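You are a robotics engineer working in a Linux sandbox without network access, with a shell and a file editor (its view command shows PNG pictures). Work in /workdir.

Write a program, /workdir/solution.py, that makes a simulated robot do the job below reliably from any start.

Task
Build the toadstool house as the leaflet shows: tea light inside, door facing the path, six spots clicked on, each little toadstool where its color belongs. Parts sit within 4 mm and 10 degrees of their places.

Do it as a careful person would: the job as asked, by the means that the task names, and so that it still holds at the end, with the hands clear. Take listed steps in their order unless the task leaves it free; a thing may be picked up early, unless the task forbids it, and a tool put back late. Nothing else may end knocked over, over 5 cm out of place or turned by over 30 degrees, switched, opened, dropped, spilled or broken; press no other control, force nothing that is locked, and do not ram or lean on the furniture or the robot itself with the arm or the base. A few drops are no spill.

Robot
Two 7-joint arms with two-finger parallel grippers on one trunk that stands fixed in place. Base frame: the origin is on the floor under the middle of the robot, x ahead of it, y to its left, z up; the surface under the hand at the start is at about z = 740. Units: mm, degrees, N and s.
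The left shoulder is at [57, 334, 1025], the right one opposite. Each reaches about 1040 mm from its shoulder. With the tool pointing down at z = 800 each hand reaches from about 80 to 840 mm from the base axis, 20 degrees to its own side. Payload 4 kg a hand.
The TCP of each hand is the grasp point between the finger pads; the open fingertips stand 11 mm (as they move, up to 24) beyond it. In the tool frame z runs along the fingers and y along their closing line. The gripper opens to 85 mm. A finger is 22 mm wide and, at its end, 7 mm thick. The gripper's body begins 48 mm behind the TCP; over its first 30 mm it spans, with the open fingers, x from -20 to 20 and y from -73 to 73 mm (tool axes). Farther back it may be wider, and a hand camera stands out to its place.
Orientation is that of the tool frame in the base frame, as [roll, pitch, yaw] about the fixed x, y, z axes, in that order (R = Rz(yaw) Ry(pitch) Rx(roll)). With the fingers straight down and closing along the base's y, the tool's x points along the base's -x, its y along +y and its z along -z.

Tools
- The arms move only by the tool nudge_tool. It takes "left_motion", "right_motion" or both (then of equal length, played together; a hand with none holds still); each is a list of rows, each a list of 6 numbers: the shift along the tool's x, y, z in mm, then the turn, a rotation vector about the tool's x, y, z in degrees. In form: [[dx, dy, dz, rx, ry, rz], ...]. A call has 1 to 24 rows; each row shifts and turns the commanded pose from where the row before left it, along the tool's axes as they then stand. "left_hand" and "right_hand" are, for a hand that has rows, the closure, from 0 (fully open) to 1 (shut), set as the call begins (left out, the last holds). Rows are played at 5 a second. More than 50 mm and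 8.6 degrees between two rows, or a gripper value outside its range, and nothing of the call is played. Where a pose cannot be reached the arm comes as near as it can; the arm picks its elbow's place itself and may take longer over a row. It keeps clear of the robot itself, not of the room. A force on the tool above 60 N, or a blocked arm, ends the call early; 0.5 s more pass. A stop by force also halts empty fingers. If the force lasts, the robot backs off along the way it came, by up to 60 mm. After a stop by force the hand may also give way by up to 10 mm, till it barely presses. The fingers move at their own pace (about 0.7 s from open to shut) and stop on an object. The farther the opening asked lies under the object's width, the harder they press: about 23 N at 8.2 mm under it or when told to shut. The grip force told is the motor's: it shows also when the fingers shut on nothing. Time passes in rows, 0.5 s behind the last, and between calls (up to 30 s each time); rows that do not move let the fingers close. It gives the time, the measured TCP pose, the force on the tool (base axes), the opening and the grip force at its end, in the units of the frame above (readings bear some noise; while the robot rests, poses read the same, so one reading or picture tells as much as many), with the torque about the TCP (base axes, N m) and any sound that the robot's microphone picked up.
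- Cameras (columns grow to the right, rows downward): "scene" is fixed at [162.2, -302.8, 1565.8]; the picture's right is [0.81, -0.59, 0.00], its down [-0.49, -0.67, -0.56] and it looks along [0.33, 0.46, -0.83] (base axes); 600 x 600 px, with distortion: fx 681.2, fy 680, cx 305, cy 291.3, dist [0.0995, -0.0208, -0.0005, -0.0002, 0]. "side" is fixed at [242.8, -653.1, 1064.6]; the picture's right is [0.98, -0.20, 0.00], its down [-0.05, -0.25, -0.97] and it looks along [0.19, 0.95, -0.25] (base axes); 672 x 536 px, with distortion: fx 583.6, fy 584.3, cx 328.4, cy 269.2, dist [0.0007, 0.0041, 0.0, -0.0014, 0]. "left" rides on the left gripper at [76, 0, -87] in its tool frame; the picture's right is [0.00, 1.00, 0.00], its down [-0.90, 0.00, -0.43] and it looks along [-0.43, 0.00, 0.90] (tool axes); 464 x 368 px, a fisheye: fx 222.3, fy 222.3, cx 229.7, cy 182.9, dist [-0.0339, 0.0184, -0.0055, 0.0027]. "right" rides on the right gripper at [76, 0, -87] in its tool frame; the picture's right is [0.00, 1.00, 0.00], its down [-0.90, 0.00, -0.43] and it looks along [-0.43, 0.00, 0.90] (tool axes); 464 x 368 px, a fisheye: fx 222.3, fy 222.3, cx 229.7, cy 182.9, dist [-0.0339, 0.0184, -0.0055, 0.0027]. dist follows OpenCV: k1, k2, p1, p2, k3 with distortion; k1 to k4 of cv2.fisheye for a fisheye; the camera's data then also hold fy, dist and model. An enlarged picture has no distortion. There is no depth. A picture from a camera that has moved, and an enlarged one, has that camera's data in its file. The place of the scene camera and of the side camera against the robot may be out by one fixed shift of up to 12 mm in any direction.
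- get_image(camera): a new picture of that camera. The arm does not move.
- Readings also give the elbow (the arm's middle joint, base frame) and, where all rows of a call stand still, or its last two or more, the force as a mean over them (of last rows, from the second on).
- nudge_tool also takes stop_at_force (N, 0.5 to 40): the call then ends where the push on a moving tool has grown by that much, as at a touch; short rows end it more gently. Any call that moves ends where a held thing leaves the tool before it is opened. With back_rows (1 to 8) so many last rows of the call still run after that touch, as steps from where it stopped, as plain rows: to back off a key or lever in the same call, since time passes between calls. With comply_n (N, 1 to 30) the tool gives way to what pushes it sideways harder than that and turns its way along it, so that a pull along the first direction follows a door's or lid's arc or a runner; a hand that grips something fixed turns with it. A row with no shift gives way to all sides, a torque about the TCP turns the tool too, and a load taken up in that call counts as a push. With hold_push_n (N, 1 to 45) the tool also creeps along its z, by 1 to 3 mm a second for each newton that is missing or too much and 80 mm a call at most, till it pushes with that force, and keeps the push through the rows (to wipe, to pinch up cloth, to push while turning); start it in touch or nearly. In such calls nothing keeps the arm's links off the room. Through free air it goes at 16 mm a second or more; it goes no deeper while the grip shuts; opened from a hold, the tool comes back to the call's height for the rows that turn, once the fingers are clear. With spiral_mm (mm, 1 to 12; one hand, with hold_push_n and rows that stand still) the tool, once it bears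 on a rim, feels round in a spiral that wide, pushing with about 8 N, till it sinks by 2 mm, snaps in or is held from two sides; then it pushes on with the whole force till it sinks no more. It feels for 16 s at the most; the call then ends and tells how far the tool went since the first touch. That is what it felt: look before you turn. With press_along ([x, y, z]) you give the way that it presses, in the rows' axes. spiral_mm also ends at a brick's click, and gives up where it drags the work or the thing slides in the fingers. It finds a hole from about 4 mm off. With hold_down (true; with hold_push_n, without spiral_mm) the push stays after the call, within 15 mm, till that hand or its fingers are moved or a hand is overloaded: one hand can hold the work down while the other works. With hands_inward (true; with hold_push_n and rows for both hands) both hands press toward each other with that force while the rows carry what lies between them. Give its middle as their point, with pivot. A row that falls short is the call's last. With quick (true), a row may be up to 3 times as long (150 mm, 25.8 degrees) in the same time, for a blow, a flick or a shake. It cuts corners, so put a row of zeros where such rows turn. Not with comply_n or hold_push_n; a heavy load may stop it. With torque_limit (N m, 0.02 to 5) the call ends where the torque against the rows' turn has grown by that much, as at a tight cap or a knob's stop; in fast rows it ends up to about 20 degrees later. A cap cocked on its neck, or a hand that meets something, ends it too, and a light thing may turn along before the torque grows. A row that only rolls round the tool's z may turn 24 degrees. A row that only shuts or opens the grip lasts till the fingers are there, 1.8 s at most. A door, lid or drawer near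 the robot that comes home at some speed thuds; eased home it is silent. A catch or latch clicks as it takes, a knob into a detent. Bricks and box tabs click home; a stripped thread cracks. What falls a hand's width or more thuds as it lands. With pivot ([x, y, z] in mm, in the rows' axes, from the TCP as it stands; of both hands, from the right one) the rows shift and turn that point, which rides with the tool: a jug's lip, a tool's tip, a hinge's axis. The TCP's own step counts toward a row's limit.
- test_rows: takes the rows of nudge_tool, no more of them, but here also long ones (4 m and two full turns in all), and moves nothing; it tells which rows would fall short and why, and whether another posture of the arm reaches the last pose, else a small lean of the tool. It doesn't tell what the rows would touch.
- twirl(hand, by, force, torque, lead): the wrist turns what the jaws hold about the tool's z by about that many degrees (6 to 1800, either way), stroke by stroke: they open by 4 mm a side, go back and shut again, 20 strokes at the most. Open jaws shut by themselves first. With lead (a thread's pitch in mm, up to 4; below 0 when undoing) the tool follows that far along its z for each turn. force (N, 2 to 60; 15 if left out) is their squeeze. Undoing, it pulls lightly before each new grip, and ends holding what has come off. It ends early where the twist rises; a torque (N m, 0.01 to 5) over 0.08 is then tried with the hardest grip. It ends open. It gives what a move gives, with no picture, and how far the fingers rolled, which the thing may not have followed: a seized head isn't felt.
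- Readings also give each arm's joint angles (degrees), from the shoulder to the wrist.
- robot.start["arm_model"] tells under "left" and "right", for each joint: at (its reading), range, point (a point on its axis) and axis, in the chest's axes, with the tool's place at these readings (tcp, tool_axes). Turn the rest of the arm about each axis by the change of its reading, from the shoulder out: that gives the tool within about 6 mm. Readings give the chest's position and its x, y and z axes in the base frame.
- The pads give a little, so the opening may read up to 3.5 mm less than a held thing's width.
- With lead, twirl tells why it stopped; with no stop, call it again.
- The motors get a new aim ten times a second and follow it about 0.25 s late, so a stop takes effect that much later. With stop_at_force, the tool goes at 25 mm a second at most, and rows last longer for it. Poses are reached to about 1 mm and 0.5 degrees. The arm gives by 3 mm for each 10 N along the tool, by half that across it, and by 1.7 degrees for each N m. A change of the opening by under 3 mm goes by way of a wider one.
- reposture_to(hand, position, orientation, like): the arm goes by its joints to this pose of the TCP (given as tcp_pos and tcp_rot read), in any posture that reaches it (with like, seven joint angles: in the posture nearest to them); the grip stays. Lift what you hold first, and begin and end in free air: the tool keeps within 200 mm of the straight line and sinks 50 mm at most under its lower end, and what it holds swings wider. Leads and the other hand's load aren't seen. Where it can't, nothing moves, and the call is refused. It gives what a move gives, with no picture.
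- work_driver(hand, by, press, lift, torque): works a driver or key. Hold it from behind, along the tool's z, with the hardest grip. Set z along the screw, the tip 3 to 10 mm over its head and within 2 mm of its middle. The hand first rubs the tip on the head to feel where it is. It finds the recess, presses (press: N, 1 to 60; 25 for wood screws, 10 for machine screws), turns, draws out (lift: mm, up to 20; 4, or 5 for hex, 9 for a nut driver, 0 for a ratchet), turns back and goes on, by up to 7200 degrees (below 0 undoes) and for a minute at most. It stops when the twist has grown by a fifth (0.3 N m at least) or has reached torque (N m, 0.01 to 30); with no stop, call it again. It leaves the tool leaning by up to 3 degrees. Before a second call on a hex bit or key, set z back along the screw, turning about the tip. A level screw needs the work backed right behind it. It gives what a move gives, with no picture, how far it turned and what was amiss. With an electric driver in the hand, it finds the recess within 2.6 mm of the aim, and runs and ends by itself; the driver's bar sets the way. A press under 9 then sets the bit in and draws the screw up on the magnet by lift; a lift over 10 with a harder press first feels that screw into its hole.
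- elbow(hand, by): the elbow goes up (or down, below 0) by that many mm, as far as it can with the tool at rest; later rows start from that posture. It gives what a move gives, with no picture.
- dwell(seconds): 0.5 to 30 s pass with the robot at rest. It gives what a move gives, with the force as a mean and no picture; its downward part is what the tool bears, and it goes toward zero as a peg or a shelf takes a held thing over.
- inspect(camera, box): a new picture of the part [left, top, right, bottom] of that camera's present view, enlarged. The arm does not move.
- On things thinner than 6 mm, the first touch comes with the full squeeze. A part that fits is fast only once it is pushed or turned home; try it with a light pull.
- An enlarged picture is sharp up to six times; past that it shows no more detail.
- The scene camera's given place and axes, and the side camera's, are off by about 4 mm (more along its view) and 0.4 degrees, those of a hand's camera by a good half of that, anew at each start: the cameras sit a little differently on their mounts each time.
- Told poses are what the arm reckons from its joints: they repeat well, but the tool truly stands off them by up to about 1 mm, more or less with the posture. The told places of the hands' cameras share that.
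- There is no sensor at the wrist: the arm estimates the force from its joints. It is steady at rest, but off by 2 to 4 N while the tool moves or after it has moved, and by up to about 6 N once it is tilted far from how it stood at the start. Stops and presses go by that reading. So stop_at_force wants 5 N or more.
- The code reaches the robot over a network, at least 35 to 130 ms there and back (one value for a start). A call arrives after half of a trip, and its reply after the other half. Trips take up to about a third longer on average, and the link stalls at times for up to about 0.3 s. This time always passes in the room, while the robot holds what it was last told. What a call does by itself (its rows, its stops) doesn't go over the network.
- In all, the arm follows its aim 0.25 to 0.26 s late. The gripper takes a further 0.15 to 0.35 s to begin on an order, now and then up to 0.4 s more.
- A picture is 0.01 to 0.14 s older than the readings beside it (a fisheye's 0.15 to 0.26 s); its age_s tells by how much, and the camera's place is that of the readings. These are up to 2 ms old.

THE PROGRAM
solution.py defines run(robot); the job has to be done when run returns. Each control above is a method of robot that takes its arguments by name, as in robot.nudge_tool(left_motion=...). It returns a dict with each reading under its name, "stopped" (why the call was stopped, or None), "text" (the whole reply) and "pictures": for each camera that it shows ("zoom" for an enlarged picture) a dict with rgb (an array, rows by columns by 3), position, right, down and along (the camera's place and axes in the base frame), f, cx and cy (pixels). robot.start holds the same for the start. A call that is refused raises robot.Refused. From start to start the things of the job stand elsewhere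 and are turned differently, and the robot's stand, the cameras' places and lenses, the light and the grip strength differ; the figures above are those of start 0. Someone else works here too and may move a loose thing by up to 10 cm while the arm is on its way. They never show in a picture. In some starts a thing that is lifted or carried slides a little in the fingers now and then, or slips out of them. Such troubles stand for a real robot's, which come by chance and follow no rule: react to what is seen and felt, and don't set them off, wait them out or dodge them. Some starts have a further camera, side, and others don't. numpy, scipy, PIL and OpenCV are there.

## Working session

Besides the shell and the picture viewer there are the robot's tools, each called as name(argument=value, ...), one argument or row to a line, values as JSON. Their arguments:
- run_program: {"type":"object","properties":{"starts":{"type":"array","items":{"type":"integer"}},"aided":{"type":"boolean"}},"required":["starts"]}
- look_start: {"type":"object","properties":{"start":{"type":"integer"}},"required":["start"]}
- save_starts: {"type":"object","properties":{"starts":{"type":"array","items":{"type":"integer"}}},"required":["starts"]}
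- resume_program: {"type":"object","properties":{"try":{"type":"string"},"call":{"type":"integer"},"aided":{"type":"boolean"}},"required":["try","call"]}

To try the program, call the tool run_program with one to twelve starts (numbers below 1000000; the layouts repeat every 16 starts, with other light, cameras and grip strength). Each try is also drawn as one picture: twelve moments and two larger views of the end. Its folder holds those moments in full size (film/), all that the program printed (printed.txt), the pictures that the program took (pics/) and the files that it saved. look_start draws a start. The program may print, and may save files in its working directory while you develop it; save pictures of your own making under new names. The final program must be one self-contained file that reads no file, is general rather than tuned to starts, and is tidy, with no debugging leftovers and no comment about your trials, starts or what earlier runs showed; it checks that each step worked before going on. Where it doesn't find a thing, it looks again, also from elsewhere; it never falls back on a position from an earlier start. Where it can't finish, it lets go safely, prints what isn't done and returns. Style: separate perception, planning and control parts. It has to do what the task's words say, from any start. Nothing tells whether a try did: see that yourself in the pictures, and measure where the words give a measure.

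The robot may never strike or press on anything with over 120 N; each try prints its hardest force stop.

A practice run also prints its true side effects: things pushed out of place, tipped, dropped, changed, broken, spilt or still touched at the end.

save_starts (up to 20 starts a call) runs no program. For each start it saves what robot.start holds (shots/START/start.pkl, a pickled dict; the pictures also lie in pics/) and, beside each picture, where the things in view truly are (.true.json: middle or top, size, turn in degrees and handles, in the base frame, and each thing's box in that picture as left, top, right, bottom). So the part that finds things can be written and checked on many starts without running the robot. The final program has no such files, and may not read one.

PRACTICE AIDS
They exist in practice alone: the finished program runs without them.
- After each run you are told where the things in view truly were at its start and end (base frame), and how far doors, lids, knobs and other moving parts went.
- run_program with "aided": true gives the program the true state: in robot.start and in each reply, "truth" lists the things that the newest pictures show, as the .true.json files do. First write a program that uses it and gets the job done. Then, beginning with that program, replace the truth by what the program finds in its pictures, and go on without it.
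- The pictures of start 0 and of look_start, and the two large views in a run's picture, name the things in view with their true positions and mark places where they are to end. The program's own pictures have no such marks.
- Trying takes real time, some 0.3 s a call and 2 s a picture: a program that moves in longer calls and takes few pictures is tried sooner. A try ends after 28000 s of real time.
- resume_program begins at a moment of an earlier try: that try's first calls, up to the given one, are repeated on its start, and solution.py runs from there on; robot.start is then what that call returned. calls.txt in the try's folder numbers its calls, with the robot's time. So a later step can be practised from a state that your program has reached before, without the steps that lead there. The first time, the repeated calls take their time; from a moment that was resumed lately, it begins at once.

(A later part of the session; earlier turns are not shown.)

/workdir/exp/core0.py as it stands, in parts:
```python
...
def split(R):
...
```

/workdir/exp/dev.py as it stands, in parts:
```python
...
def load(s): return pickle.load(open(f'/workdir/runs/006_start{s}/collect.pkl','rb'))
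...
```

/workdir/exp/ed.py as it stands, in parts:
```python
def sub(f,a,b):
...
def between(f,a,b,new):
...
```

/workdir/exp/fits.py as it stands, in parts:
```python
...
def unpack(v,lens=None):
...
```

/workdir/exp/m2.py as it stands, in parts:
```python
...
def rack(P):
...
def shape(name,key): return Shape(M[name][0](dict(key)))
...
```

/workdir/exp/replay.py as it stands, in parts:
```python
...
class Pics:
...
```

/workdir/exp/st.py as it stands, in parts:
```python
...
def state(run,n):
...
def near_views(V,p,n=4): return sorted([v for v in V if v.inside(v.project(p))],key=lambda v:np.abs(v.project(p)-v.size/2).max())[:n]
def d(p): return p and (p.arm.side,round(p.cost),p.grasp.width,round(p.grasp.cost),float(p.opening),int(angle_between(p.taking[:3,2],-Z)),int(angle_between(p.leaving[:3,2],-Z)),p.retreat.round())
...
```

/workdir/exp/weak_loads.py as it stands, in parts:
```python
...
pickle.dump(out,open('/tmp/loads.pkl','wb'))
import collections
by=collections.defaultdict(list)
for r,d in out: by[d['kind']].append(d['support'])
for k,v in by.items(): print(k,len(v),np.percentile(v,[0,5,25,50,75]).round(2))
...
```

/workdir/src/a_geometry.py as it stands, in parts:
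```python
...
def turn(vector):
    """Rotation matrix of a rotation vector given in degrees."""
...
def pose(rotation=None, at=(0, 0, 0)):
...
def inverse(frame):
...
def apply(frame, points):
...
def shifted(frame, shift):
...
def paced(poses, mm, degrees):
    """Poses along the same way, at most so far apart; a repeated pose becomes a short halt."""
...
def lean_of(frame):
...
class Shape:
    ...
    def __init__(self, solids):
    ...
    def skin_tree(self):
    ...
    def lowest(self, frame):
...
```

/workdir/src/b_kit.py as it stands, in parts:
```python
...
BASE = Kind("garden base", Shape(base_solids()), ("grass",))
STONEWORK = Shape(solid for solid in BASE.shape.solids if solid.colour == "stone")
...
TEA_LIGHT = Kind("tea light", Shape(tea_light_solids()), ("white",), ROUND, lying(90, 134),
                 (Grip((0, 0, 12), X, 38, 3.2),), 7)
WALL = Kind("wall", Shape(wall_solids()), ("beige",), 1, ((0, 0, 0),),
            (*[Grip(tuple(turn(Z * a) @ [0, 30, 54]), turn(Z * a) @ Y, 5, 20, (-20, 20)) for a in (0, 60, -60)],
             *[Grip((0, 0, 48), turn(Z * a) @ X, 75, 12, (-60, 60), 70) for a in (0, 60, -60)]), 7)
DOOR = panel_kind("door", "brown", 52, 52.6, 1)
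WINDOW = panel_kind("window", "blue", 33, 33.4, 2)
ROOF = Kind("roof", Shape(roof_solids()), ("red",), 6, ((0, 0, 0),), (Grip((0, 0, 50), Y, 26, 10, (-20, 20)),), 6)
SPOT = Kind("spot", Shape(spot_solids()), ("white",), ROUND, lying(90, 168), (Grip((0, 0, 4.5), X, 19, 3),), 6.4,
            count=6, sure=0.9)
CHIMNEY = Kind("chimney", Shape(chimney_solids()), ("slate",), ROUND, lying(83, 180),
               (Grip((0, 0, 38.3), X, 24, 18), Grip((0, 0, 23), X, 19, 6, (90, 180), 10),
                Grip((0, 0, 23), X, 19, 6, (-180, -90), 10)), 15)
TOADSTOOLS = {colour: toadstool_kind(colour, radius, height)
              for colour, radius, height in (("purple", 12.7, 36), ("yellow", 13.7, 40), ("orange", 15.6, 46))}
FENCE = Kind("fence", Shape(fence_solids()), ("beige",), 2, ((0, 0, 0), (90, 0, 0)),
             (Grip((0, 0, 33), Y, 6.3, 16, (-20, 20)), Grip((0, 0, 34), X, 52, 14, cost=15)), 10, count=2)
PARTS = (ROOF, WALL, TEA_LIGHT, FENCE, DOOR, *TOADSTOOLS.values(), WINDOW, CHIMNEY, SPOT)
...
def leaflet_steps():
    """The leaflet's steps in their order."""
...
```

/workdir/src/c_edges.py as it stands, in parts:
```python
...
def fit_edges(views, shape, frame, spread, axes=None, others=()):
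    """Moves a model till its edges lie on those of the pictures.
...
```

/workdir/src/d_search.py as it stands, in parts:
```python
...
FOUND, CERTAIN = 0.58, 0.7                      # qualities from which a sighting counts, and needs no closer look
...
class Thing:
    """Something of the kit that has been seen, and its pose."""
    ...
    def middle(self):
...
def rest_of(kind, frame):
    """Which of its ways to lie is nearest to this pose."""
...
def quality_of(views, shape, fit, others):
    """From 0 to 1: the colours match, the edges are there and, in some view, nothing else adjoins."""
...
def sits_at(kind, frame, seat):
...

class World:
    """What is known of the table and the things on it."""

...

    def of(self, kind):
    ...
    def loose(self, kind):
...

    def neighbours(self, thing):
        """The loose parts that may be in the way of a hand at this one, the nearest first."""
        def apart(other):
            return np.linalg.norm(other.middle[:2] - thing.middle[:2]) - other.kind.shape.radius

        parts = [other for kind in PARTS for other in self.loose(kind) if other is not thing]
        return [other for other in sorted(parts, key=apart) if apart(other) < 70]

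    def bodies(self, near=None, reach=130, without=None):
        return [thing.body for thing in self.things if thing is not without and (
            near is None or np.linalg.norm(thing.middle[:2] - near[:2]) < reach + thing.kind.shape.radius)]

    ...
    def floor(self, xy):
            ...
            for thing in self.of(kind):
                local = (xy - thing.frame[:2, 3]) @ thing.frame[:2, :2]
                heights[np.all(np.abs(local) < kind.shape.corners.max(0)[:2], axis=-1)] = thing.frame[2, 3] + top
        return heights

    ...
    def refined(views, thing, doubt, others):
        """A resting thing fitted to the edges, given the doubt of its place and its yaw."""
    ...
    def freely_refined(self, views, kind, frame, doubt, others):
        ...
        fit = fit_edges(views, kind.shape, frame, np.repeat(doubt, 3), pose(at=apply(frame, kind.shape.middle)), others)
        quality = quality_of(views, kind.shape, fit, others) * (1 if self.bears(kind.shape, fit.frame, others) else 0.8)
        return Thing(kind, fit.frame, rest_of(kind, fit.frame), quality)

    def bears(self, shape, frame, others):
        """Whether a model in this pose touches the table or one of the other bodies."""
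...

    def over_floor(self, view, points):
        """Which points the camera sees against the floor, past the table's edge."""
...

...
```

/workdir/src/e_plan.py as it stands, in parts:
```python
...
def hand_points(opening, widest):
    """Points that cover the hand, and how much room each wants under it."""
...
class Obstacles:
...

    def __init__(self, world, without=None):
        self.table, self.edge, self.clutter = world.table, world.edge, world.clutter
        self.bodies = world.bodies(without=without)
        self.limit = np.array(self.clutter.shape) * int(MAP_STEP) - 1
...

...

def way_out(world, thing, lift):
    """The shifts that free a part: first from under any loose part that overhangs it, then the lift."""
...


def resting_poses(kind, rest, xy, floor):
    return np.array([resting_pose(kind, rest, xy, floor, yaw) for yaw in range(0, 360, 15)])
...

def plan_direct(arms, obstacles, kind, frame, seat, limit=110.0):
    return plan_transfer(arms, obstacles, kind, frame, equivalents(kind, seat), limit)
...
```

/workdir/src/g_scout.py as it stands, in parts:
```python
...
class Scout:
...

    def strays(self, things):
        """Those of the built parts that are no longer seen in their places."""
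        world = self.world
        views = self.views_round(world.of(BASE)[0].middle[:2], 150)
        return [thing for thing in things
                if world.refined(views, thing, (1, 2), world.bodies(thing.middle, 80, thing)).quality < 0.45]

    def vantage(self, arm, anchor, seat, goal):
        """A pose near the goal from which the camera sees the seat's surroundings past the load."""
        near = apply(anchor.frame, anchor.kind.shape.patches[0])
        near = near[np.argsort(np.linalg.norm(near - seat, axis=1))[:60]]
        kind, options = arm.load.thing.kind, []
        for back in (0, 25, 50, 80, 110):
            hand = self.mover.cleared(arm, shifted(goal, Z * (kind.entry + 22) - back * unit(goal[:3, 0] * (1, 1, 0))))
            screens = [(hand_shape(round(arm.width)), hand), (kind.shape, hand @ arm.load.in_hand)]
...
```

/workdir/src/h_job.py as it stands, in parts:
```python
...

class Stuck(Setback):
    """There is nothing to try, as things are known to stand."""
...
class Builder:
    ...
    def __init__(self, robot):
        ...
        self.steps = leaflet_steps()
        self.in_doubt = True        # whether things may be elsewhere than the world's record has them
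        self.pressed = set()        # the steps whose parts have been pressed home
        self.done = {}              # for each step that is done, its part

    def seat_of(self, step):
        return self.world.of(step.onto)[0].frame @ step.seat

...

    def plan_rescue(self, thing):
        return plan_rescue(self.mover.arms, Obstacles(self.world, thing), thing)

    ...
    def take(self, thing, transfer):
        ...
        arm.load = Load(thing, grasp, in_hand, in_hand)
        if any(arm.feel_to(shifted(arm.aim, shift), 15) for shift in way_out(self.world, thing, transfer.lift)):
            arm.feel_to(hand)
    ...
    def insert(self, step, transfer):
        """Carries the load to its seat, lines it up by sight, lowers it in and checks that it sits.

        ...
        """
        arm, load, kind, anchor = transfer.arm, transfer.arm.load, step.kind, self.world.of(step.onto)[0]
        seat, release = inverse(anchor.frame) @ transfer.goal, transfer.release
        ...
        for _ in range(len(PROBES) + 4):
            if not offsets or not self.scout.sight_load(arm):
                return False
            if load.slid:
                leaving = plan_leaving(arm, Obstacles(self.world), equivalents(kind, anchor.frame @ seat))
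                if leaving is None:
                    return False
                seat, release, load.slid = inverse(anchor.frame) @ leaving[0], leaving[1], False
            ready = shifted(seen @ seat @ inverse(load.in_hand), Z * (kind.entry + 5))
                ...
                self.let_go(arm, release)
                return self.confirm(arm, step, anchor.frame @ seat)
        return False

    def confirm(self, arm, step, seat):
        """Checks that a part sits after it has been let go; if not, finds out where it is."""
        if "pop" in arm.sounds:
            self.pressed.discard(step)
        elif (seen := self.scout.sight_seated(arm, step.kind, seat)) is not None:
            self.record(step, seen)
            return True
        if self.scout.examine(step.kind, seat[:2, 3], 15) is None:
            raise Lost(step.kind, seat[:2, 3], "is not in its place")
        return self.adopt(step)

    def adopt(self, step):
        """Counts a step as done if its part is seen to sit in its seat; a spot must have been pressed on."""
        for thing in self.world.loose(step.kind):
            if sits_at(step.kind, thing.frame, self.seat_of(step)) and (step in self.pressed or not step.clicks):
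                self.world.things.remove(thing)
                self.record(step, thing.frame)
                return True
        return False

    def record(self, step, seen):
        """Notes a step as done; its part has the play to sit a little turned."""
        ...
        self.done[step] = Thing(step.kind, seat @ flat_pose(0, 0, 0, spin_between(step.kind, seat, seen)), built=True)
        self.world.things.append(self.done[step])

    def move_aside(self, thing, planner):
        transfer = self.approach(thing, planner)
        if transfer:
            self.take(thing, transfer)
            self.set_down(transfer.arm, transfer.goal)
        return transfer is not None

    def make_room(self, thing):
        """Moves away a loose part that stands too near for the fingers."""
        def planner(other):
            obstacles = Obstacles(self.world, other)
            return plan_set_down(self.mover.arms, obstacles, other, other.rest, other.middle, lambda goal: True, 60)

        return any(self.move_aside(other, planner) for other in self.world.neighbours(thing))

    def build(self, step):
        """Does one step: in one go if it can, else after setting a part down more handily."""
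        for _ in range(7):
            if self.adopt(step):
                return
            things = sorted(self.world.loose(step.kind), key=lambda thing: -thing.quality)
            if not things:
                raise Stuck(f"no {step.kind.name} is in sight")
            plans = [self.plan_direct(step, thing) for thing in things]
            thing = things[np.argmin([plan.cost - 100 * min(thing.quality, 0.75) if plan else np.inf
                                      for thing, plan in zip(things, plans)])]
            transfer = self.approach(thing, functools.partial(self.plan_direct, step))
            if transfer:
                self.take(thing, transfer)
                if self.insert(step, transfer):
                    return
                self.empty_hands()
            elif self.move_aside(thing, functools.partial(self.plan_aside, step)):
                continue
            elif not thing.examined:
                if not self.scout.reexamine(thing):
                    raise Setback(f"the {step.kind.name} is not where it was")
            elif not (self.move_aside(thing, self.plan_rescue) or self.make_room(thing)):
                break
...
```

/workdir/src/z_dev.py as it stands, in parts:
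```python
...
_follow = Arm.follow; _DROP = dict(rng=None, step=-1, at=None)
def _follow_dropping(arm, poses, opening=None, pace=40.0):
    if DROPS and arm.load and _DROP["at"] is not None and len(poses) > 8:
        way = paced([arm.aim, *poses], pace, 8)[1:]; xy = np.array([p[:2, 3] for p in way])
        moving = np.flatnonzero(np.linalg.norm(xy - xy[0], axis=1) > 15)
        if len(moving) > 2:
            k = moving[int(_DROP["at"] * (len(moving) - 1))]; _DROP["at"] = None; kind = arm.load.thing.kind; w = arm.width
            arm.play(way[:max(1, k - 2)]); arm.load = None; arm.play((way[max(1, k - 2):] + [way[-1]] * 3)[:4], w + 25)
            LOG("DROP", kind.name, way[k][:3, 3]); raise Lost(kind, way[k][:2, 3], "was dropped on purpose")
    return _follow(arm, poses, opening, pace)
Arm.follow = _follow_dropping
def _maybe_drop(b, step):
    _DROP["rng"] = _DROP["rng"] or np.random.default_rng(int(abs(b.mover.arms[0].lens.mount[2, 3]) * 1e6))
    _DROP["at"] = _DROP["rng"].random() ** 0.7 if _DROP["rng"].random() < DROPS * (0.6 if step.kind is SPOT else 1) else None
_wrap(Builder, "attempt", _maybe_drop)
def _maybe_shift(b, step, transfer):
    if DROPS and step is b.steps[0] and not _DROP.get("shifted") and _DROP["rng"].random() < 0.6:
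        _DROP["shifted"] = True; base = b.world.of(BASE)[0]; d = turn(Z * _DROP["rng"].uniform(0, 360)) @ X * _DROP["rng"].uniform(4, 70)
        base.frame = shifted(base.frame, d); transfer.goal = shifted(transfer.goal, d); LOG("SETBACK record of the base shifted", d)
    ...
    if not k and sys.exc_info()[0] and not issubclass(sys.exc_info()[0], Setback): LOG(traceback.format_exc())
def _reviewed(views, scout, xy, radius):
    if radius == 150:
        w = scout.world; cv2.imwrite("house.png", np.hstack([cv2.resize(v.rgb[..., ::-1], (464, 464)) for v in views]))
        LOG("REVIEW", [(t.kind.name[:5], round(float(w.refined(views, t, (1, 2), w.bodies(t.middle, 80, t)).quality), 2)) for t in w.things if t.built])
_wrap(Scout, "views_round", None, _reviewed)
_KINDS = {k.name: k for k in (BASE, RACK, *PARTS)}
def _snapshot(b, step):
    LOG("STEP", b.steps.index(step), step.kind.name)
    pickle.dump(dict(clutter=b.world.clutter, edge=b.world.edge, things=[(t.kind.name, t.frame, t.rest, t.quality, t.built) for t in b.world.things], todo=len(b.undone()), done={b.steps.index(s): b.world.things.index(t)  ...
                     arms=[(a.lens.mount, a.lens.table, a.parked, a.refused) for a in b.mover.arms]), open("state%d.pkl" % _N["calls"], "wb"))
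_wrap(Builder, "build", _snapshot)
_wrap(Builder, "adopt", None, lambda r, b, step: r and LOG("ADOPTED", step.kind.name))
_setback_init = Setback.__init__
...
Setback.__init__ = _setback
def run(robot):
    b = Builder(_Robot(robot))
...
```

View /workdir/runs/021_start233/house.png

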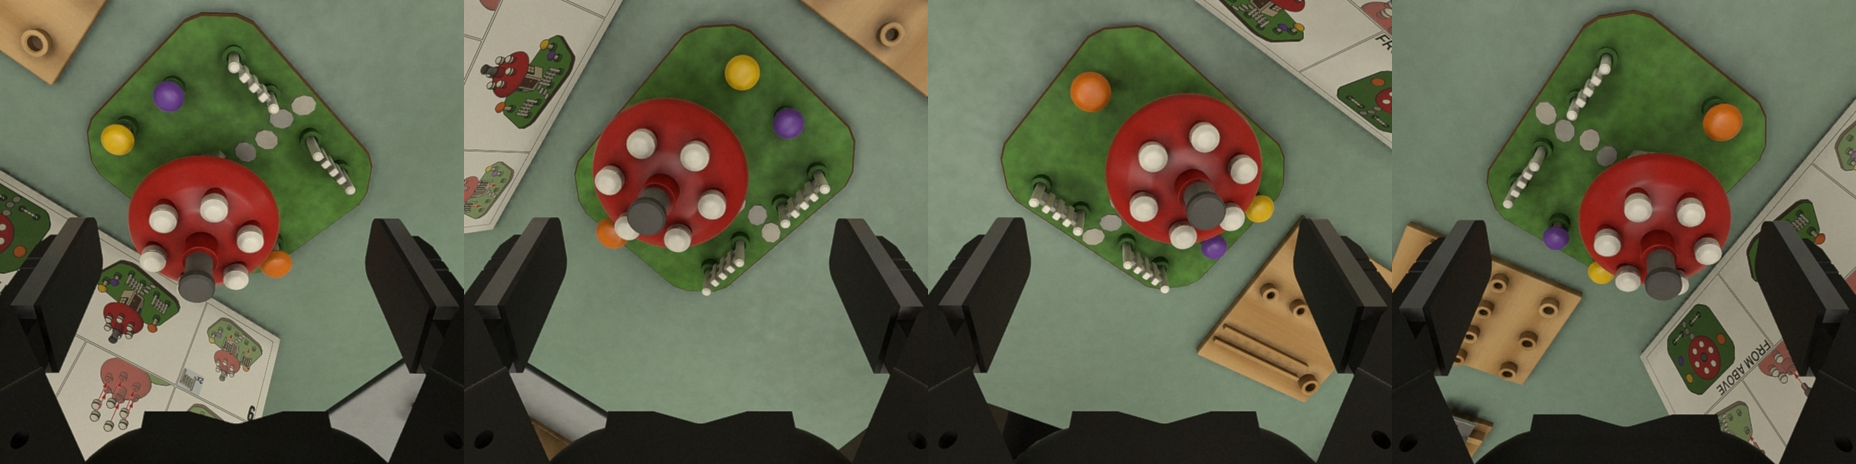

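```bash
cd /workdir
cat > /tmp/t2.py <<'EOF'
exec(open('/workdir/exp/st.py').read())
S=leaflet_steps()
for run in sorted(glob.glob('/workdir/runs/01[4-8]_*')+glob.glob('/workdir/runs/020_*')):
    sts=sorted(int(f.split('state')[-1][:-4]) for f in glob.glob(run+'/state*.pkl'))
    for f in glob.glob(run+'/sweep*.pkl'):
        n=int(f.split('sweep')[-1][:-4]); later=[s for s in sts if s>=n]
        if not later or n<50: continue
        W,A=state(os.path.basename(run),later[0]); built=[t for t in W.things if t.built]
        if not any(t.kind is WALL for t in built) or any(t.kind is ROOF for t in built): continue
        V=[unpack(v) for v in pickle.load(open(f,'rb'))]; have=len(built)
        for k in (2,3,4):
            fr=W.of(WALL)[0].frame@S[k].seat
            if not any(np.linalg.norm(t.frame[:3,3]-fr[:3,3])<4 for t in built): W.things.append(Thing(S[k].kind,fr,built=True,quality=-1))
        out=[]
        for t in [t for t in W.things if t.built]:
            vs=near_views(V,t.middle); o=W.bodies(t.middle,80,t); s=W.refined(vs,t,(1,2),o)
            fit=fit_edges(vs,t.kind.shape,t.frame,(1,1,1,1,1,2),pose(at=t.middle),o)
            out.append('%s%s %.2f/%.2f'%('NO-' if t.quality<0 else '',t.kind.name[:3],s.quality,fit.support))
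        print(os.path.basename(run)[:3],run[-3:],n,len(vs),*out,flush=True)
EOF
OMP_NUM_THREADS=1 timeout 500 python3 /tmp/t2.py
```

```text
014 t16 327 3 gar 0.85/0.80 tea 0.90/0.88 wal 0.78/0.69 NO-win 0.38/0.49 NO-win 0.38/0.54 NO-doo 0.33/0.59
014 t21 449 2 gar 0.84/0.77 tea 0.70/0.79 wal 0.76/0.73 win 0.81/0.86 win 0.68/0.89 doo 0.68/0.85
014 t21 209 2 gar 0.86/0.82 tea 0.72/0.80 wal 0.78/0.70 NO-win 0.29/0.43 NO-win 0.38/0.50 NO-doo 0.35/0.55
014 t26 180 4 gar 0.86/0.85 tea 0.81/0.86 wal 0.83/0.79 win 0.95/0.99 NO-win 0.33/0.53 NO-doo 0.23/0.56
014 t31 208 3 gar 0.83/0.81 tea 0.82/0.73 wal 0.68/0.64 NO-win 0.46/0.62 NO-win 0.55/0.55 NO-doo 0.33/0.61
017 t20 161 2 gar 0.87/0.90 tea 0.84/0.82 wal 0.82/0.77 NO-win 0.46/0.53 NO-win 0.27/0.46 NO-doo 0.36/0.58
017 t30 413 2 gar 0.87/0.88 tea 0.45/0.71 wal 0.69/0.70 win 0.83/0.97 win 0.88/0.98 doo 0.84/0.94
017 t30 306 2 gar 0.88/0.89 tea 0.45/0.71 wal 0.70/0.69 win 0.85/0.99 NO-win 0.48/0.58 NO-doo 0.21/0.47
018 211 159 2 gar 0.87/0.87 tea 0.58/0.73 wal 0.71/0.67 NO-win 0.35/0.57 NO-win 0.40/0.63 NO-doo 0.13/0.48
018 221 278 1 gar 0.81/0.85 tea 0.44/0.68 wal 0.56/0.65 win 0.84/0.93 win 0.70/0.87 doo 0.56/0.99
020 230 383 3 gar 0.87/0.89 tea 0.87/0.83 wal 0.72/0.73 win 0.86/0.95 NO-win 0.36/0.53 NO-doo 0.29/0.52
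020 230 178 3 gar 0.88/0.90 tea 0.87/0.83 wal 0.75/0.74 NO-win 0.41/0.63 NO-win 0.35/0.49 NO-doo 0.27/0.51
020 230 267 3 gar 0.89/0.91 tea 0.88/0.84 wal 0.73/0.72 NO-win 0.43/0.62 NO-win 0.34/0.50 NO-doo 0.32/0.54
020 234 296 4 gar 0.84/0.83 tea 0.76/0.82 wal 0.79/0.75 win 0.91/0.96 win 0.92/0.97 NO-doo 0.23/0.53
020 235 474 1 gar 0.86/0.85 tea 0.73/0.58 wal 0.54/0.59 win 0.71/0.98 win 0.62/0.82 doo 0.48/0.97
020 235 360 1 gar 0.84/0.83 tea 0.74/0.60 wal 0.54/0.63 win 0.69/0.95 win 0.53/0.86 doo 0.51/0.97
020 235 264 1 gar 0.84/0.81 tea 0.76/0.62 wal 0.55/0.63 win 0.71/0.94 win 0.63/0.86 NO-doo 0.35/0.58
020 235 436 1 gar 0.81/0.77 tea 0.75/0.61 wal 0.54/0.62 win 0.62/0.83 win 0.50/0.81 doo 0.53/0.96
020 235 398 1 gar 0.81/0.75 tea 0.76/0.63 wal 0.53/0.66 win 0.71/0.94 win 0.41/0.72 doo 0.51/0.94
020 238 233 2 gar 0.84/0.88 tea 0.45/0.73 wal 0.70/0.70 win 0.87/0.97 win 0.93/0.98 doo 0.86/0.98
```

```bash
cd /workdir; cat exp/ed.py; cat > /tmp/e1.py <<'EOF'
exec(open('/workdir/exp/ed.py').read())
# ---- world
sub('d','''    def neighbours(self, thing):
        """The loose parts that may be in the way of a hand at this one, the nearest first."""
        def apart(other):
            return np.linalg.norm(other.middle[:2] - thing.middle[:2]) - other.kind.shape.radius

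        parts = [other for kind in PARTS for other in self.loose(kind) if other is not thing]
        return [other for other in sorted(parts, key=apart) if apart(other) < 70]

    def bodies(self, near=None, reach=130, without=None):
        return [thing.body for thing in self.things if thing is not without and (
''','''    def fallen(self):
        """The loose parts that lie on the base or on what is built, the highest first."""
        parts = [thing for kind in PARTS for thing in self.loose(kind)
                 if any(over_plate(base, thing.middle[:2]) for base in self.of(BASE))]
        return sorted(parts, key=lambda thing: -thing.middle[2])

    def neighbours(self, thing):
        """The parts that may be in the way of a hand at this one, the nearest first."""
        def apart(other):
            return np.linalg.norm(other.middle[:2] - thing.middle[:2]) - other.kind.shape.radius

        parts = [other for kind in PARTS for other in self.of(kind) if other is not thing]
        return [other for other in sorted(parts, key=apart) if apart(other) < 70]

    def bodies(self, near=None, reach=130, *without):
        return [thing.body for thing in self.things if thing not in without and (
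''')
sub('d','''                local = (xy - thing.frame[:2, 3]) @ thing.frame[:2, :2]
                heights[np.all(np.abs(local) < kind.shape.corners.max(0)[:2], axis=-1)] = thing.frame[2, 3] + top
''','''                heights[over_plate(thing, xy)] = thing.frame[2, 3] + top
''')
sub('d','''class World:
''','''def over_plate(plate, xy):
    """Which places lie over the base or the rack."""
    local = (xy - plate.frame[:2, 3]) @ plate.frame[:2, :2]
    return np.all(np.abs(local) < plate.kind.shape.corners.max(0)[:2], axis=-1)


def touches(shape, frame, others, gap):
    """Whether a model in this pose comes nearer than the gap to one of the other bodies."""
    skin = apply(frame, shape.skin[::len(shape.skin) // 1000 + 1])
    return any(other.skin_tree.query(apply(inverse(at), skin), distance_upper_bound=gap)[0].min() < gap
               for other, at in others)


class World:
''')
between('d','''        quality = quality_of(views, kind.shape, fit, others) * (1 if self.bears(''','''    def over_floor(''','''        borne = kind.shape.lowest(fit.frame) < self.table + 1.3 or touches(kind.shape, fit.frame, others, 2)
        quality = quality_of(views, kind.shape, fit, others) * (1 if borne else 0.8)
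        return Thing(kind, fit.frame, rest_of(kind, fit.frame), quality)

''')
# ---- planning
sub('e','''    def __init__(self, world, without=None):''','''    def __init__(self, world, *without):''')
sub('e','''world.bodies(without=without)''','''world.bodies(None, None, *without)''')
between('e','def way_out(','def resting_poses(','''def way_out(world, transfer, kind):
    """The shifts that free a gripped part: from under what overhangs it, if it can slide so, and then the lift."""
    kit = World(world.table)
    kit.things = world.things
    obstacles, skin, lift = Obstacles(kit), kind.shape.skin[::5], transfer.lift
    fingers = hand_points(transfer.grasp.width, transfer.grasp.width)[0]

    def covered(shift):
        frame = shifted(transfer.start, shift)
        return (obstacles.lift_needed(frame, skin, 0, 3, True) > LIFT
                or obstacles.lift_needed(shifted(frame, lift), skin, 0, 3) > 0)

    def blocked(shift):
        return (obstacles.lift_needed(shifted(transfer.taking, shift), fingers, 0, 1, True) > 0
                or touches(kind.shape, shifted(transfer.start, shift), obstacles.bodies, 0.7))

    if covered(0):
        rises = [2] if any(blocked(Z * rise) for rise in (6, 9, 12)) else [12, 2]
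        ways = [(Z * rise, turn(Z * heading) @ X) for rise in rises for heading in range(0, 360, 30)]
        for far in range(4, 46, 2):
            ways = [(up, along) for up, along in ways if not blocked(up + far * along)]
            for up, along in ways:
                if not covered(up + far * along):
                    return [up, far * along, lift]
    return [lift]


''')
sub('e','''def plan_direct(arms''','''def plan_away(arms, obstacles, thing):
    """A transfer to a free place a little way off, where the part will lie as upright as it can."""
    plans = (plan_set_down(arms, obstacles, thing, rest, thing.middle, lambda goal: True, 60)
             for rest in range(thing.rest + 1))
    return next(filter(None, plans), None)


def plan_direct(arms''')
# ---- scout
between('g','    def strays(self, things):','    def vantage(','''    def strays(self, things):
        """Those of the built parts that are no longer seen in their places."""
        def quality(thing):
            others = [*world.bodies(thing.middle, 80, thing), (STONEWORK, base.frame)]
            return world.refined(views, thing, (1, 2), others).quality

        world, base = self.world, self.world.of(BASE)[0]
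        views = self.views_round(base.middle[:2], 150)
        if len(views) < 2:
            raise Setback("the house could not be looked over")
        self.refind_base(views)
        return [thing for thing in things if quality(thing) < FOUND]

''')
# ---- job
sub('h','''class Stuck(''','''# Each task has so much patience a round; a try costs more of it the worse it ends.
ROUNDS, PATIENCE = 2, 24
TRY_COST, SETBACK_COST, STUCK_COST = 1, 4, 12
COVERS = (WALL, ROOF)           # the parts that hide those built before them


class Stuck(''')
sub('h','''        self.in_doubt = True        # whether things may be elsewhere than the world's record has them
''','''        self.in_doubt = True        # whether things may be elsewhere than the world's record has them
        self.review_due = False     # whether the built parts want looking over
''')
sub('h','''    def seat_of(self, step):
''','''    def has(self, kind):
        return any(thing.built for thing in self.world.of(kind))

    def undone(self):
        return [step for step in self.steps if step not in self.done]

    def seat_of(self, step):
''')
sub('h','''    def plan_rescue(self, thing):
''','''    def plan_away(self, thing):
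        return plan_away(self.mover.arms, Obstacles(self.world, thing), thing)

    def plan_rescue(self, thing):
''')
sub('h','''        if any(arm.feel_to(shifted(arm.aim, shift), 15) for shift in way_out(self.world, thing, transfer.lift)):''',
'''        if any(arm.feel_to(shifted(arm.aim, shift), 15) for shift in way_out(self.world, transfer, thing.kind)):''')
between('h','''        self.world.things.append(self.done[step])
''','''def run(robot):''','''        self.world.things.append(self.done[step])
        self.review_due |= self.has(ROOF)
        self.mover.forget_refusals()

    def move_aside(self, thing, planner):
        transfer = self.approach(thing, planner)
        if transfer:
            self.take(thing, transfer)
            self.set_down(transfer.arm, transfer.goal)
        return transfer is not None

    def empty_hands(self):
        for arm in self.mover.arms:
            if arm.load:
                self.set_down(arm)

    def work_free(self, thing):
        """For a part that no usual grip reaches: looks closer, pinches it anyhow or moves a loose neighbour away.

        Returns whether there was anything to try.
        """
        if not thing.examined:
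            if not self.scout.reexamine(thing):
                raise Setback(f"the {thing.kind.name} is not where it was")
            return True
        return self.move_aside(thing, self.plan_rescue) or any(
            self.move_aside(other, self.plan_away) for other in self.world.neighbours(thing) if not other.built)

    def advance(self, step, thing):
        """Puts a part in if it can, else sets it down more handily; returns whether there was anything to try."""
        transfer = self.approach(thing, functools.partial(self.plan_direct, step))
        if transfer is None:
            return self.move_aside(thing, functools.partial(self.plan_aside, step)) or self.work_free(thing)
        self.take(thing, transfer)
        self.insert(step, transfer)
        self.empty_hands()
        return True

    def build(self, step):
        """Does one step, with the handiest of the parts that will do."""
        def handicap(thing):
            plan = self.plan_direct(step, thing)
            return (plan.cost if plan else 1000) - 100 * min(thing.quality, 0.75)

        if not self.world.loose(step.kind):
            raise Stuck(f"no {step.kind.name} is in sight")
        for _ in range(7):
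            if not any(self.advance(step, thing) for thing in sorted(self.world.loose(step.kind), key=handicap)):
                break
            if step in self.done or self.world.fallen():
                return
        raise Stuck(f"no way was found to put in the {step.kind.name}")

    def take_out_for(self, thing):
        """Takes out a built part if that lets the fingers reach a fallen one; returns whether it did."""
        fixed = (TEA_LIGHT, WALL, WINDOW, DOOR, ROOF, SPOT) if self.has(ROOF) else (TEA_LIGHT,)
        near = self.world.neighbours(thing)
        steps = [step for step in self.steps if self.done.get(step) in near and step.kind not in fixed]
        for group in [[step] for step in steps if step.kind is not WALL] + [steps]:
            parts = [self.done[step] for step in group]
            if parts and plan_rescue(self.mover.arms, Obstacles(self.world, thing, *parts), thing):
                self.done.pop(group[-1]).built = False
                return self.move_aside(parts[-1], self.plan_away)
        return False

    def clear_garden(self):
        """Takes a part that has fallen onto the base back to the table, before it gets in the way or is built in."""
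        self.review_due = True
        if not any(self.move_aside(thing, self.plan_away) or self.work_free(thing) or self.take_out_for(thing)
                   for thing in self.world.fallen()):
            raise Stuck("no way was found to pick up what has fallen onto the base")

    def take_stock(self):
        self.scout.take_stock()
        self.in_doubt = False
        for step in self.undone():
            if self.has(step.onto):
                self.adopt(step)

    def review(self):
        """Looks over the built parts that are not yet covered, and takes back the steps of those that have come off."""
        showing = {}
        for step in filter(self.done.get, self.steps):
            showing = {} if step.kind in COVERS else {**showing, self.done[step]: step}
        strays = self.scout.strays(showing) if showing else []
        for thing in strays:
            self.world.things.remove(self.done.pop(showing[thing]))
            self.world.lost_at[thing.kind] = thing.middle[:2]
        if strays:
            raise Setback("no longer in place: " + ", ".join(thing.kind.name for thing in strays))
        self.review_due = False

    def agenda(self):
        """The tasks that may come next, the most urgent first; only once the roof is on may a step be put off."""
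        if self.in_doubt:
            return [(self.take_stock,)]
        clearing = [(self.clear_garden,)] if self.world.fallen() else []
        review = [(self.review,)] if self.review_due else []
        steps = [(self.build, step) for step in self.undone()]
        if self.has(ROOF):
            return clearing + steps + review
        return clearing + (review if self.undone()[0].kind in COVERS else []) + steps[:1]

    def attempt(self, task, *arguments):
        """Tries a task once and returns what that has cost; after a setback nothing is taken for granted."""
        try:
            self.empty_hands()
            task(*arguments)
            return TRY_COST
        except FAILURES as setback:
            print(f"Setback: {setback}.")
            self.in_doubt = self.review_due = True
            if isinstance(setback, Lost):
                self.world.lost_at[setback.kind] = setback.place
            if isinstance(setback, OutOfReach):
                setback.arm.refused.append(setback.goal)
            if isinstance(setback, Stuck):
                self.mover.forget_refusals()
                return STUCK_COST
            return SETBACK_COST

    def park_hands(self):
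        for arm in self.mover.arms:
            self.mover.park(arm)

    def work(self):
        for _ in range(ROUNDS):
            spent = collections.Counter()
            while task := next((task for task in self.agenda() if spent[task] < PATIENCE), None):
                spent[task] += self.attempt(*task)
        names = [step.kind.name for step in self.undone()] + ["the last check"] * self.review_due
        if not any(self.attempt(self.park_hands) == TRY_COST for _ in range(3)):
            names.append("taking the hands clear")
        print("Not done: " + ", ".join(names) if names else "The house is built.")


''')
EOF
python3 /tmp/e1.py; sed -n 1,30p src/a_geometry.py; grep -n "without=\|bears\|cKDTree" src/*.py
```

```text
def sub(f,a,b):
    f='/workdir/src/'+F[f] if f in F else f; s=open(f).read(); assert s.count(a)==1,(f,a,s.count(a)); open(f,'w').write(s.replace(a,b))
def between(f,a,b,new):
    f='/workdir/src/'+F[f] if f in F else f; s=open(f).read(); assert s.count(a)==1,(f,a,s.count(a)); i=s.index(a); j=s.index(b,i) if b else len(s); open(f,'w').write(s[:i]+new+s[j:])
import os
F={n[0]:n for n in os.listdir('/workdir/src') if n.endswith('.py')}
"""Builds the toadstool house of the leaflet with a two-armed robot.

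The file is laid out in parts: geometry, the kit and the hand as solid models,
perception (pictures -> poses), planning (poses -> grasps), control (grasps ->
motions) and the job itself.  Units are mm, degrees and N.
"""
import contextlib
import functools
import itertools
from dataclasses import dataclass, replace

import cv2
import numpy as np
from scipy import ndimage, optimize
from scipy.spatial import cKDTree
from scipy.spatial.transform import Rotation, Slerp
from scipy.stats import qmc

# =============================================================================
# Geometry
# =============================================================================

X, Y, Z = np.eye(3)


def unit(v):
    v = np.asarray(v, float)
    return v / np.maximum(np.linalg.norm(v, axis=-1, keepdims=True), 1e-12)


src/a_geometry.py:15:from scipy.spatial import cKDTree
src/a_geometry.py:197:        return cKDTree(self.skin)
src/d_search.py:284:    def identify(self, views, kind, xy, reach, without=None):
src/d_search.py:317:    def recognise(self, views, kind, xy, reach, without=None):
src/d_search.py:343:        """A part fitted to the edges in any pose; one in which nothing bears it counts for less."""
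src/z_dev.py:87:def _rec(w, views, kind, xy, reach, without=None):
```

```bash
cd /workdir; cat > /tmp/e2.py <<'EOF'
exec(open('/workdir/exp/ed.py').read())
sub('a','import contextlib\n','import collections\nimport contextlib\n')
sub('d','"""The parts that may be in the way','"""The loose parts that may be in the way')
sub('d','parts = [other for kind in PARTS for other in self.of(kind) if other is not thing]','parts = [other for kind in PARTS for other in self.loose(kind) if other is not thing]')
sub('h','''        return self.move_aside(thing, self.plan_rescue) or any(
            self.move_aside(other, self.plan_away) for other in self.world.neighbours(thing) if not other.built)
''','''        return (self.move_aside(thing, self.plan_rescue)
                or any(self.move_aside(other, self.plan_away) for other in self.world.neighbours(thing)))
''')
sub('h','''        fixed = (TEA_LIGHT, WALL, WINDOW, DOOR, ROOF, SPOT) if self.has(ROOF) else (TEA_LIGHT,)
        near = self.world.neighbours(thing)
        steps = [step for step in self.steps if self.done.get(step) in near and step.kind not in fixed]
''','''        movable = (CHIMNEY, *TOADSTOOLS.values(), FENCE) if self.has(ROOF) else (WALL, WINDOW, DOOR)
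        steps = [step for step in self.steps if step in self.done and step.kind in movable]
''')
between('h','''        """Carries the load to its seat, lines''','''        arm, load, kind, anchor =''','''        """Carries the load to its seat, lines it up by sight and lowers it in; if it wants a new grip, keeps it."""
''')
sub('h','''            if not offsets or not self.scout.sight_load(arm):
                return False
''','''            if not offsets or not self.scout.sight_load(arm):
                return
''')
sub('h','''                if leaving is None:
                    return False
''','''                if leaving is None:
                    return
''')
between('h','''                return self.confirm(arm, step, anchor.frame @ seat)''','''    def record(''','''                self.confirm(arm, step, anchor.frame @ seat)
                return

    def confirm(self, arm, step, seat):
        """Counts a step as done if its part sits after it has been let go; if not, finds out where it is."""
        if "pop" in arm.sounds:
            self.pressed.discard(step)
        elif (seen := self.scout.sight_seated(arm, step.kind, seat)) is not None:
            self.record(step, seen)
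            return
        if self.scout.examine(step.kind, seat[:2, 3], 15) is None:
            raise Lost(step.kind, seat[:2, 3], "is not in its place")
        self.adopt(step)

    def adopt(self, step):
        """Counts a step as done if a part is seen to sit in its seat; a spot must have been pressed on."""
        for thing in self.world.loose(step.kind):
            if sits_at(step.kind, thing.frame, self.seat_of(step)) and (step in self.pressed or not step.clicks):
                self.world.things.remove(thing)
                self.record(step, thing.frame)
                return

''')
# dev hooks
between('z','def _follow_dropping(','def _maybe_shift(','''def _follow_dropping(arm, poses, opening=None, pace=40.0):
    if DROPS and arm.load and _DROP["at"] is not None and len(poses) > 8:
        way = paced([arm.aim, *poses], pace, 8)[1:]; xy = np.array([p[:2, 3] for p in way])
        moving = np.flatnonzero((np.linalg.norm(xy - xy[0], axis=1) > 15) & (over_plate(_DROP["base"], xy) | _DROP["anywhere"]))
        if len(moving) > 2:
            k = moving[int(_DROP["at"] * (len(moving) - 1))]; _DROP["at"] = None; kind = arm.load.thing.kind; w = arm.width
            arm.play(way[:max(1, k - 2)]); arm.load = None; arm.play((way[max(1, k - 2):] + [way[-1]] * 3)[:4], w + 25)
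            LOG("DROP", kind.name, way[k][:3, 3]); raise Lost(kind, way[k][:2, 3], "was dropped on purpose")
    return _follow(arm, poses, opening, pace)
Arm.follow = _follow_dropping
def _maybe_drop(b, step):
    _DROP["rng"] = _DROP["rng"] or np.random.default_rng(int(abs(b.mover.arms[0].lens.mount[2, 3]) * 1e6))
    if step in _DROP.setdefault("seen", set()): return
    _DROP["seen"].add(step); _DROP["base"] = b.world.of(BASE)[0]; _DROP["anywhere"] = _DROP["rng"].random() < 0.2
    _DROP["at"] = _DROP["rng"].random() ** 0.7 if _DROP["rng"].random() < DROPS * (0.4 if step.kind is SPOT else 1) else None
_wrap(Builder, "build", _maybe_drop)
''')
sub('z','_DROP["rng"].random() < 0.6:','_DROP["rng"].random() < 0.15:')
between('z','def _reviewed(','_KINDS =','''def _reviewed(views, scout, xy, radius):
    if radius == 150:
        cv2.imwrite("house%d.png" % _N["calls"], np.hstack([cv2.resize(v.rgb[..., ::-1], (464, 464)) for v in views])); _LAST["house"] = views
_wrap(Scout, "views_round", None, _reviewed)
def _strays(r, scout, things):
    w = scout.world; LOG("REVIEW", *["%s %.2f" % (t.kind.name[:3], w.refined(_LAST["house"], t, (1, 2), [*w.bodies(t.middle, 80, t), (STONEWORK, w.of(BASE)[0].frame)]).quality) for t in things])
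_wrap(Scout, "strays", None, _strays)
_way_out = way_out
def way_out(*a):
    r = _way_out(*a); len(r) > 1 and LOG("WAYOUT", *r); return r
_wrap(Builder, "take_out_for", None, lambda r, *a: LOG("TAKEOUT", r))
''')
sub('z','''def _snapshot(b, step):
    LOG("STEP", b.steps.index(step), step.kind.name)
''','''def _snapshot(b, step=None):
    LOG("STEP", b.steps.index(step), step.kind.name) if step else LOG("CLEAR", [(t.kind.name, t.middle.round(), round(lean_of(t.frame)), t.examined) for t in b.world.fallen()])
''')
sub('z','''_wrap(Builder, "adopt", None, lambda r, b, step: r and LOG("ADOPTED", step.kind.name))''','''_wrap(Builder, "clear_garden", _snapshot)
_wrap(Builder, "adopt", None, lambda r, b, step: step in b.done and LOG("ADOPTED", step.kind.name))''')
EOF
python3 /tmp/e2.py; cat build.py; cat exp/sum.py; cat exp/smoke.py | head -40
```

```text
"""build.py [final | STATE.pkl]"""
import glob,sys,os
arg=sys.argv[1] if len(sys.argv)>1 else None
parts=[open(f).read().strip('\n') for f in sorted(glob.glob('/workdir/src/[a-y]_*.py'))]
text='\n\n\n'.join(parts)+'\n'
if arg!='final': text+='\nRESUME = %r\nDROPS = %s\n'%(arg,os.environ.get('DROPS',0))+open('/workdir/src/z_dev.py').read()
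open('/workdir/solution.py','w').write(text); compile(text,'solution.py','exec'); print(len(text.splitlines()),'lines')
"""sum.py RUN [from_step to_step] : condensed log"""
import sys,glob,re
for f in sorted(glob.glob(f'/workdir/runs/{sys.argv[1]}*/log.txt')):
    print('==',f.split('/')[-2]); out=''
    for l in open(f):
        w=l.split()
        if len(w)<3: continue
        if w[2]=='STEP': out+='\n%s %s %s:'%(w[1],w[3],w[4][:5])
        elif w[2]=='take': m=re.search(r'(left|right) cost (\d+) \(w(\d+) g(\d+) tilt (\S+)',l); out+=' %s%s t%s'%(m[1][0].upper(),m[2],m[5])+(' RESCUE' if 'RESCUE' in l else '')
        elif w[2]=='PRESS': out+=' P%s%.1f'%('+' if w[3]=='True' else '-',float(re.search(r'\[(.*)\]',l)[1].split()[2]))
        elif w[2]=='SETBACK': out+=' !%s %s'%(w[1],' '.join(w[3:]))
        elif w[2]=='ADOPTED': out+=' ADOPTED'
        elif w[2]=='DROP': out+=' DROP'
        elif w[2]=='SETDOWN': out+=' down'+w[3][0]
        elif w[2]=='Traceback': out+=' TRACEBACK'
        elif w[2]=='test': out+=' (test)'
        elif w[2]=='calibrated': out+=' cal %.2f'%float(w[4])
        elif w[2].startswith('fit'):
            if w[3]=='examine': q=re.search(r'examine (\S+).* q (\S+) rest (\d).* lean (\d+)',l); out+=' E#%s:%s,%s,l%s'%(w[2][3:],q[1][:4],q[2][1:],q[4])
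            elif w[3]=='locate': q=re.search(r'(True|False) q (\S+) rest (\d)',l); out+=' q%s%s%s'%(q[2][1:],'' if q[3]=='0' else 'r'+q[3],'' if q[1]=='True' else 'X#'+w[2][3:])
            else:
                m=re.search(r'sup (\S+) n (\d+) \[(.*?)\] \[(.*?)\]',l); s=float(m[1]); d=[float(x) for x in m[3].split()]; r=[float(x) for x in m[4].split()]
                nd=sum(x*x for x in d)**.5; nr=sum(x*x for x in r)**.5
                if (s<.68 and int(m[2])>=80) or nd>(2.2 if w[3]=='seated' else 1.6) or nr>3.5: out+=' [#%s %s %.2f d%.1f,%.1f,%.1f r%.0f,%.0f]'%(w[2][3:],w[3],s,*d,*r[:2])
        elif 'heard' in l and 'snap' not in l: out+=' <%s>'%re.search(r'heard: (.*?) (chain|$)',l)[1]
    print(out)
"""smoke.py : runs solution.py against a kinematic fake robot that shows plain grey pictures (nothing can be found)"""
import pickle,runpy,os,numpy as np,time,sys
from scipy.spatial.transform import Rotation as R
os.makedirs('/tmp/smoke',exist_ok=True); os.chdir('/tmp/smoke')
class Robot:
    class Refused(Exception): pass
    def __init__(s): s.start=pickle.load(open('/workdir/shots/0/start.pkl','rb')); s.r={k:v for k,v in s.start.items() if k not in('pictures','arm_model')}; s.n=0
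    def get_image(s,camera): return dict(pictures={camera:s.start['pictures'][camera]})
    def inspect(s,camera,box):
        s.n+=1
        if s.n>int(sys.argv[1]): raise s.Refused('camera off')
        return dict(pictures=dict(zoom=dict(rgb=np.full((464,464,3),(130,150,120),np.uint8),f=550.,cx=232.,cy=232.)))
    def test_rows(s,**k): return dict(text='every row is in reach')
    def reposture_to(s,**k): return dict(s.r)
    def nudge_tool(s,**k):
        for side in('left','right'):
            for row in k.get(side+'_motion',()):
                r=R.from_euler('xyz',s.r[side+'_tcp_rot'],degrees=True); s.r[side+'_tcp_pos']=list(s.r[side+'_tcp_pos']+r.apply(row[:3])); s.r[side+'_tcp_rot']=list((r*R.from_rotvec(row[3:],degrees=True)).as_euler('xyz',degrees=True))
        return dict(s.r)
t=time.time(); runpy.run_path('/workdir/solution.py')['run'](Robot()); print('returned after %.0fs'%(time.time()-t))
```

```bash
cd /workdir; python3 - <<'EOF'
s=open('exp/sum.py').read()
s=s.replace("        elif w[2]=='DROP'","        elif w[2] in('CLEAR','REVIEW','WAYOUT','TAKEOUT'): out+=('\\n%s '%w[1] if w[2] in('CLEAR','REVIEW') else ' ')+re.sub(r'\\s+',' ',' '.join(w[2:]).replace('array','').replace('np.',''))\n        elif w[2]=='DROP'")
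open('exp/sum.py','w').write(s)
EOF
python3 build.py; ls runs/020_start233/state*; cat > /tmp/t3.py <<'EOF'
exec(open('/workdir/exp/st.py').read())
import time
S=leaflet_steps()
def test(W,A,t,tag,quiet=False):
    o=Obstacles(W,t); p=plan_away(A,o,t) or plan_rescue(A,o,t)
    if p is None: print(tag,t.kind.name,'no plan'); return
    W.things.remove(t); t0=time.time(); w=way_out(W,p,t.kind); W.things.append(t)
    if len(w)>1 or not quiet: print(tag,t.kind.name,t.middle.round(),'RESCUE' if p.goal is None else '',[x.round(1) for x in w],'%.1fs'%(time.time()-t0),flush=True)
W,A=state('021_start233',59); print([(t.kind.name,t.middle.round()) for t in W.fallen()])
for t in W.fallen(): test(W,A,t,'233')
for k in (WINDOW,DOOR,WALL):
    for t in W.of(k): test(W,A,t,'slot')
W,A=state('022_start240',700)
for k in (CHIMNEY,FENCE,*TOADSTOOLS.values()):
    for t in W.of(k):
        if t.built: test(W,A,t,'built')
t=W.fallen()[0]; parts=[x for x in W.things if x.built and x.kind in (CHIMNEY,FENCE,*TOADSTOOLS.values())]
for g in [[p] for p in parts]+[parts]:
    t0=time.time(); print([p.kind.name for p in g],d(plan_rescue(A,Obstacles(W,t,*g),t)),'%.1fs'%(time.time()-t0))
W,A=state('022_start240',516); test(W,A,W.fallen()[0],'240')
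EOF
OMP_NUM_THREADS=1 timeout 550 python3 /tmp/t3.py
```

```text
2613 lines
runs/020_start233/state139.pkl
runs/020_start233/state158.pkl
runs/020_start233/state177.pkl
runs/020_start233/state197.pkl
runs/020_start233/state240.pkl
runs/020_start233/state259.pkl
runs/020_start233/state82.pkl
[('roof', array([655., 280., 785.]))]
233 roof [655. 280. 785.]  [array([ 0.,  0., 12.]), array([-4. ,  6.9,  0. ]), array([ 0. , -1.6, 14.9])] 0.4s
slot window [694. 184. 798.]  [array([ 0.,  0., 15.])] 0.0s
slot window [701. 237. 798.]  [array([ 0.,  0., 15.])] 0.0s
slot door [683. 212. 788.]  [array([ 0.,  0., 15.])] 0.0s
slot wall [713. 208. 784.]  [array([-0., -0., 15.])] 0.1s
built chimney [511. 149. 870.]  [array([ 0.,  0., 15.])] 0.1s
built fence [411. 199. 774.]  [array([ 0.,  0., 15.])] 0.1s
built purple toadstool [467.  61. 770.]  [array([ 0.,  0., 15.])] 0.1s
built yellow toadstool [523.  57. 772.]  [array([ 0.,  0., 15.])] 0.1s
built orange toadstool [511. 241. 776.]  [array([ 0.,  0., 15.])] 0.1s
['chimney'] None 1.9s
['fence'] ('left', 83, 56, 48, 64.0, 30, 30, array([-27., -13.,  52.])) 7.0s
['purple toadstool'] None 1.8s
['yellow toadstool'] None 1.6s
['orange toadstool'] None 1.1s
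['chimney', 'fence', 'purple toadstool', 'yellow toadstool', 'orange toadstool'] ('left', 83, 56, 48, 64.0, 30, 30, array([-27., -13.,  52.])) 6.7s
240 fence [421. 160. 764.] RESCUE [array([ 0., -0., 60.])] 0.1s
```

```bash
cd /workdir; cat > /tmp/t4.py <<'EOF'
exec(open('/workdir/exp/st.py').read())
S=leaflet_steps()
for run in sorted(glob.glob('/workdir/runs/018_*')+glob.glob('/workdir/runs/020_*')):
    n=min(int(f.split('state')[-1][:-4]) for f in glob.glob(run+'/state*.pkl')); W,A=state(os.path.basename(run),n); out=[len(W.fallen())]
    for t in [t for t in W.things if t.kind in PARTS]:
        p=plan_transfer(A,Obstacles(W,t),t.kind,t.frame,t.frame[None]+0)
        if p is None: out.append('(%s none)'%t.kind.name); continue
        W.things.remove(t); w=way_out(W,p,t.kind); W.things.append(t)
        if len(w)>1: out.append((t.kind.name,t.rest,t.middle.round(),w[0][2],w[1].round()))
    print(run[-3:],*out,flush=True)
EOF
OMP_NUM_THREADS=1 timeout 550 python3 /tmp/t4.py
```

```text
208 0 (roof none)
209 0 (orange toadstool none)
211 0 (roof none) (orange toadstool none)
212 0 (purple toadstool none)
213 0 (roof none) (spot none)
214 0 (roof none) (yellow toadstool none) (spot none)
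215 0 (spot none)
217 0 (orange toadstool none)
218 0 (chimney none) (spot none)
220 0 (roof none)
221 0 (purple toadstool none)
223 0
226 0 (roof none)
229 0 (roof none) (spot none)
230 0 (roof none) (yellow toadstool none) (spot none)
232 0 (spot none)
233 0 (orange toadstool none)
234 0 (chimney none) (spot none)
235 0 (spot none)
238 0 (roof none) (spot none) (orange toadstool none)
```

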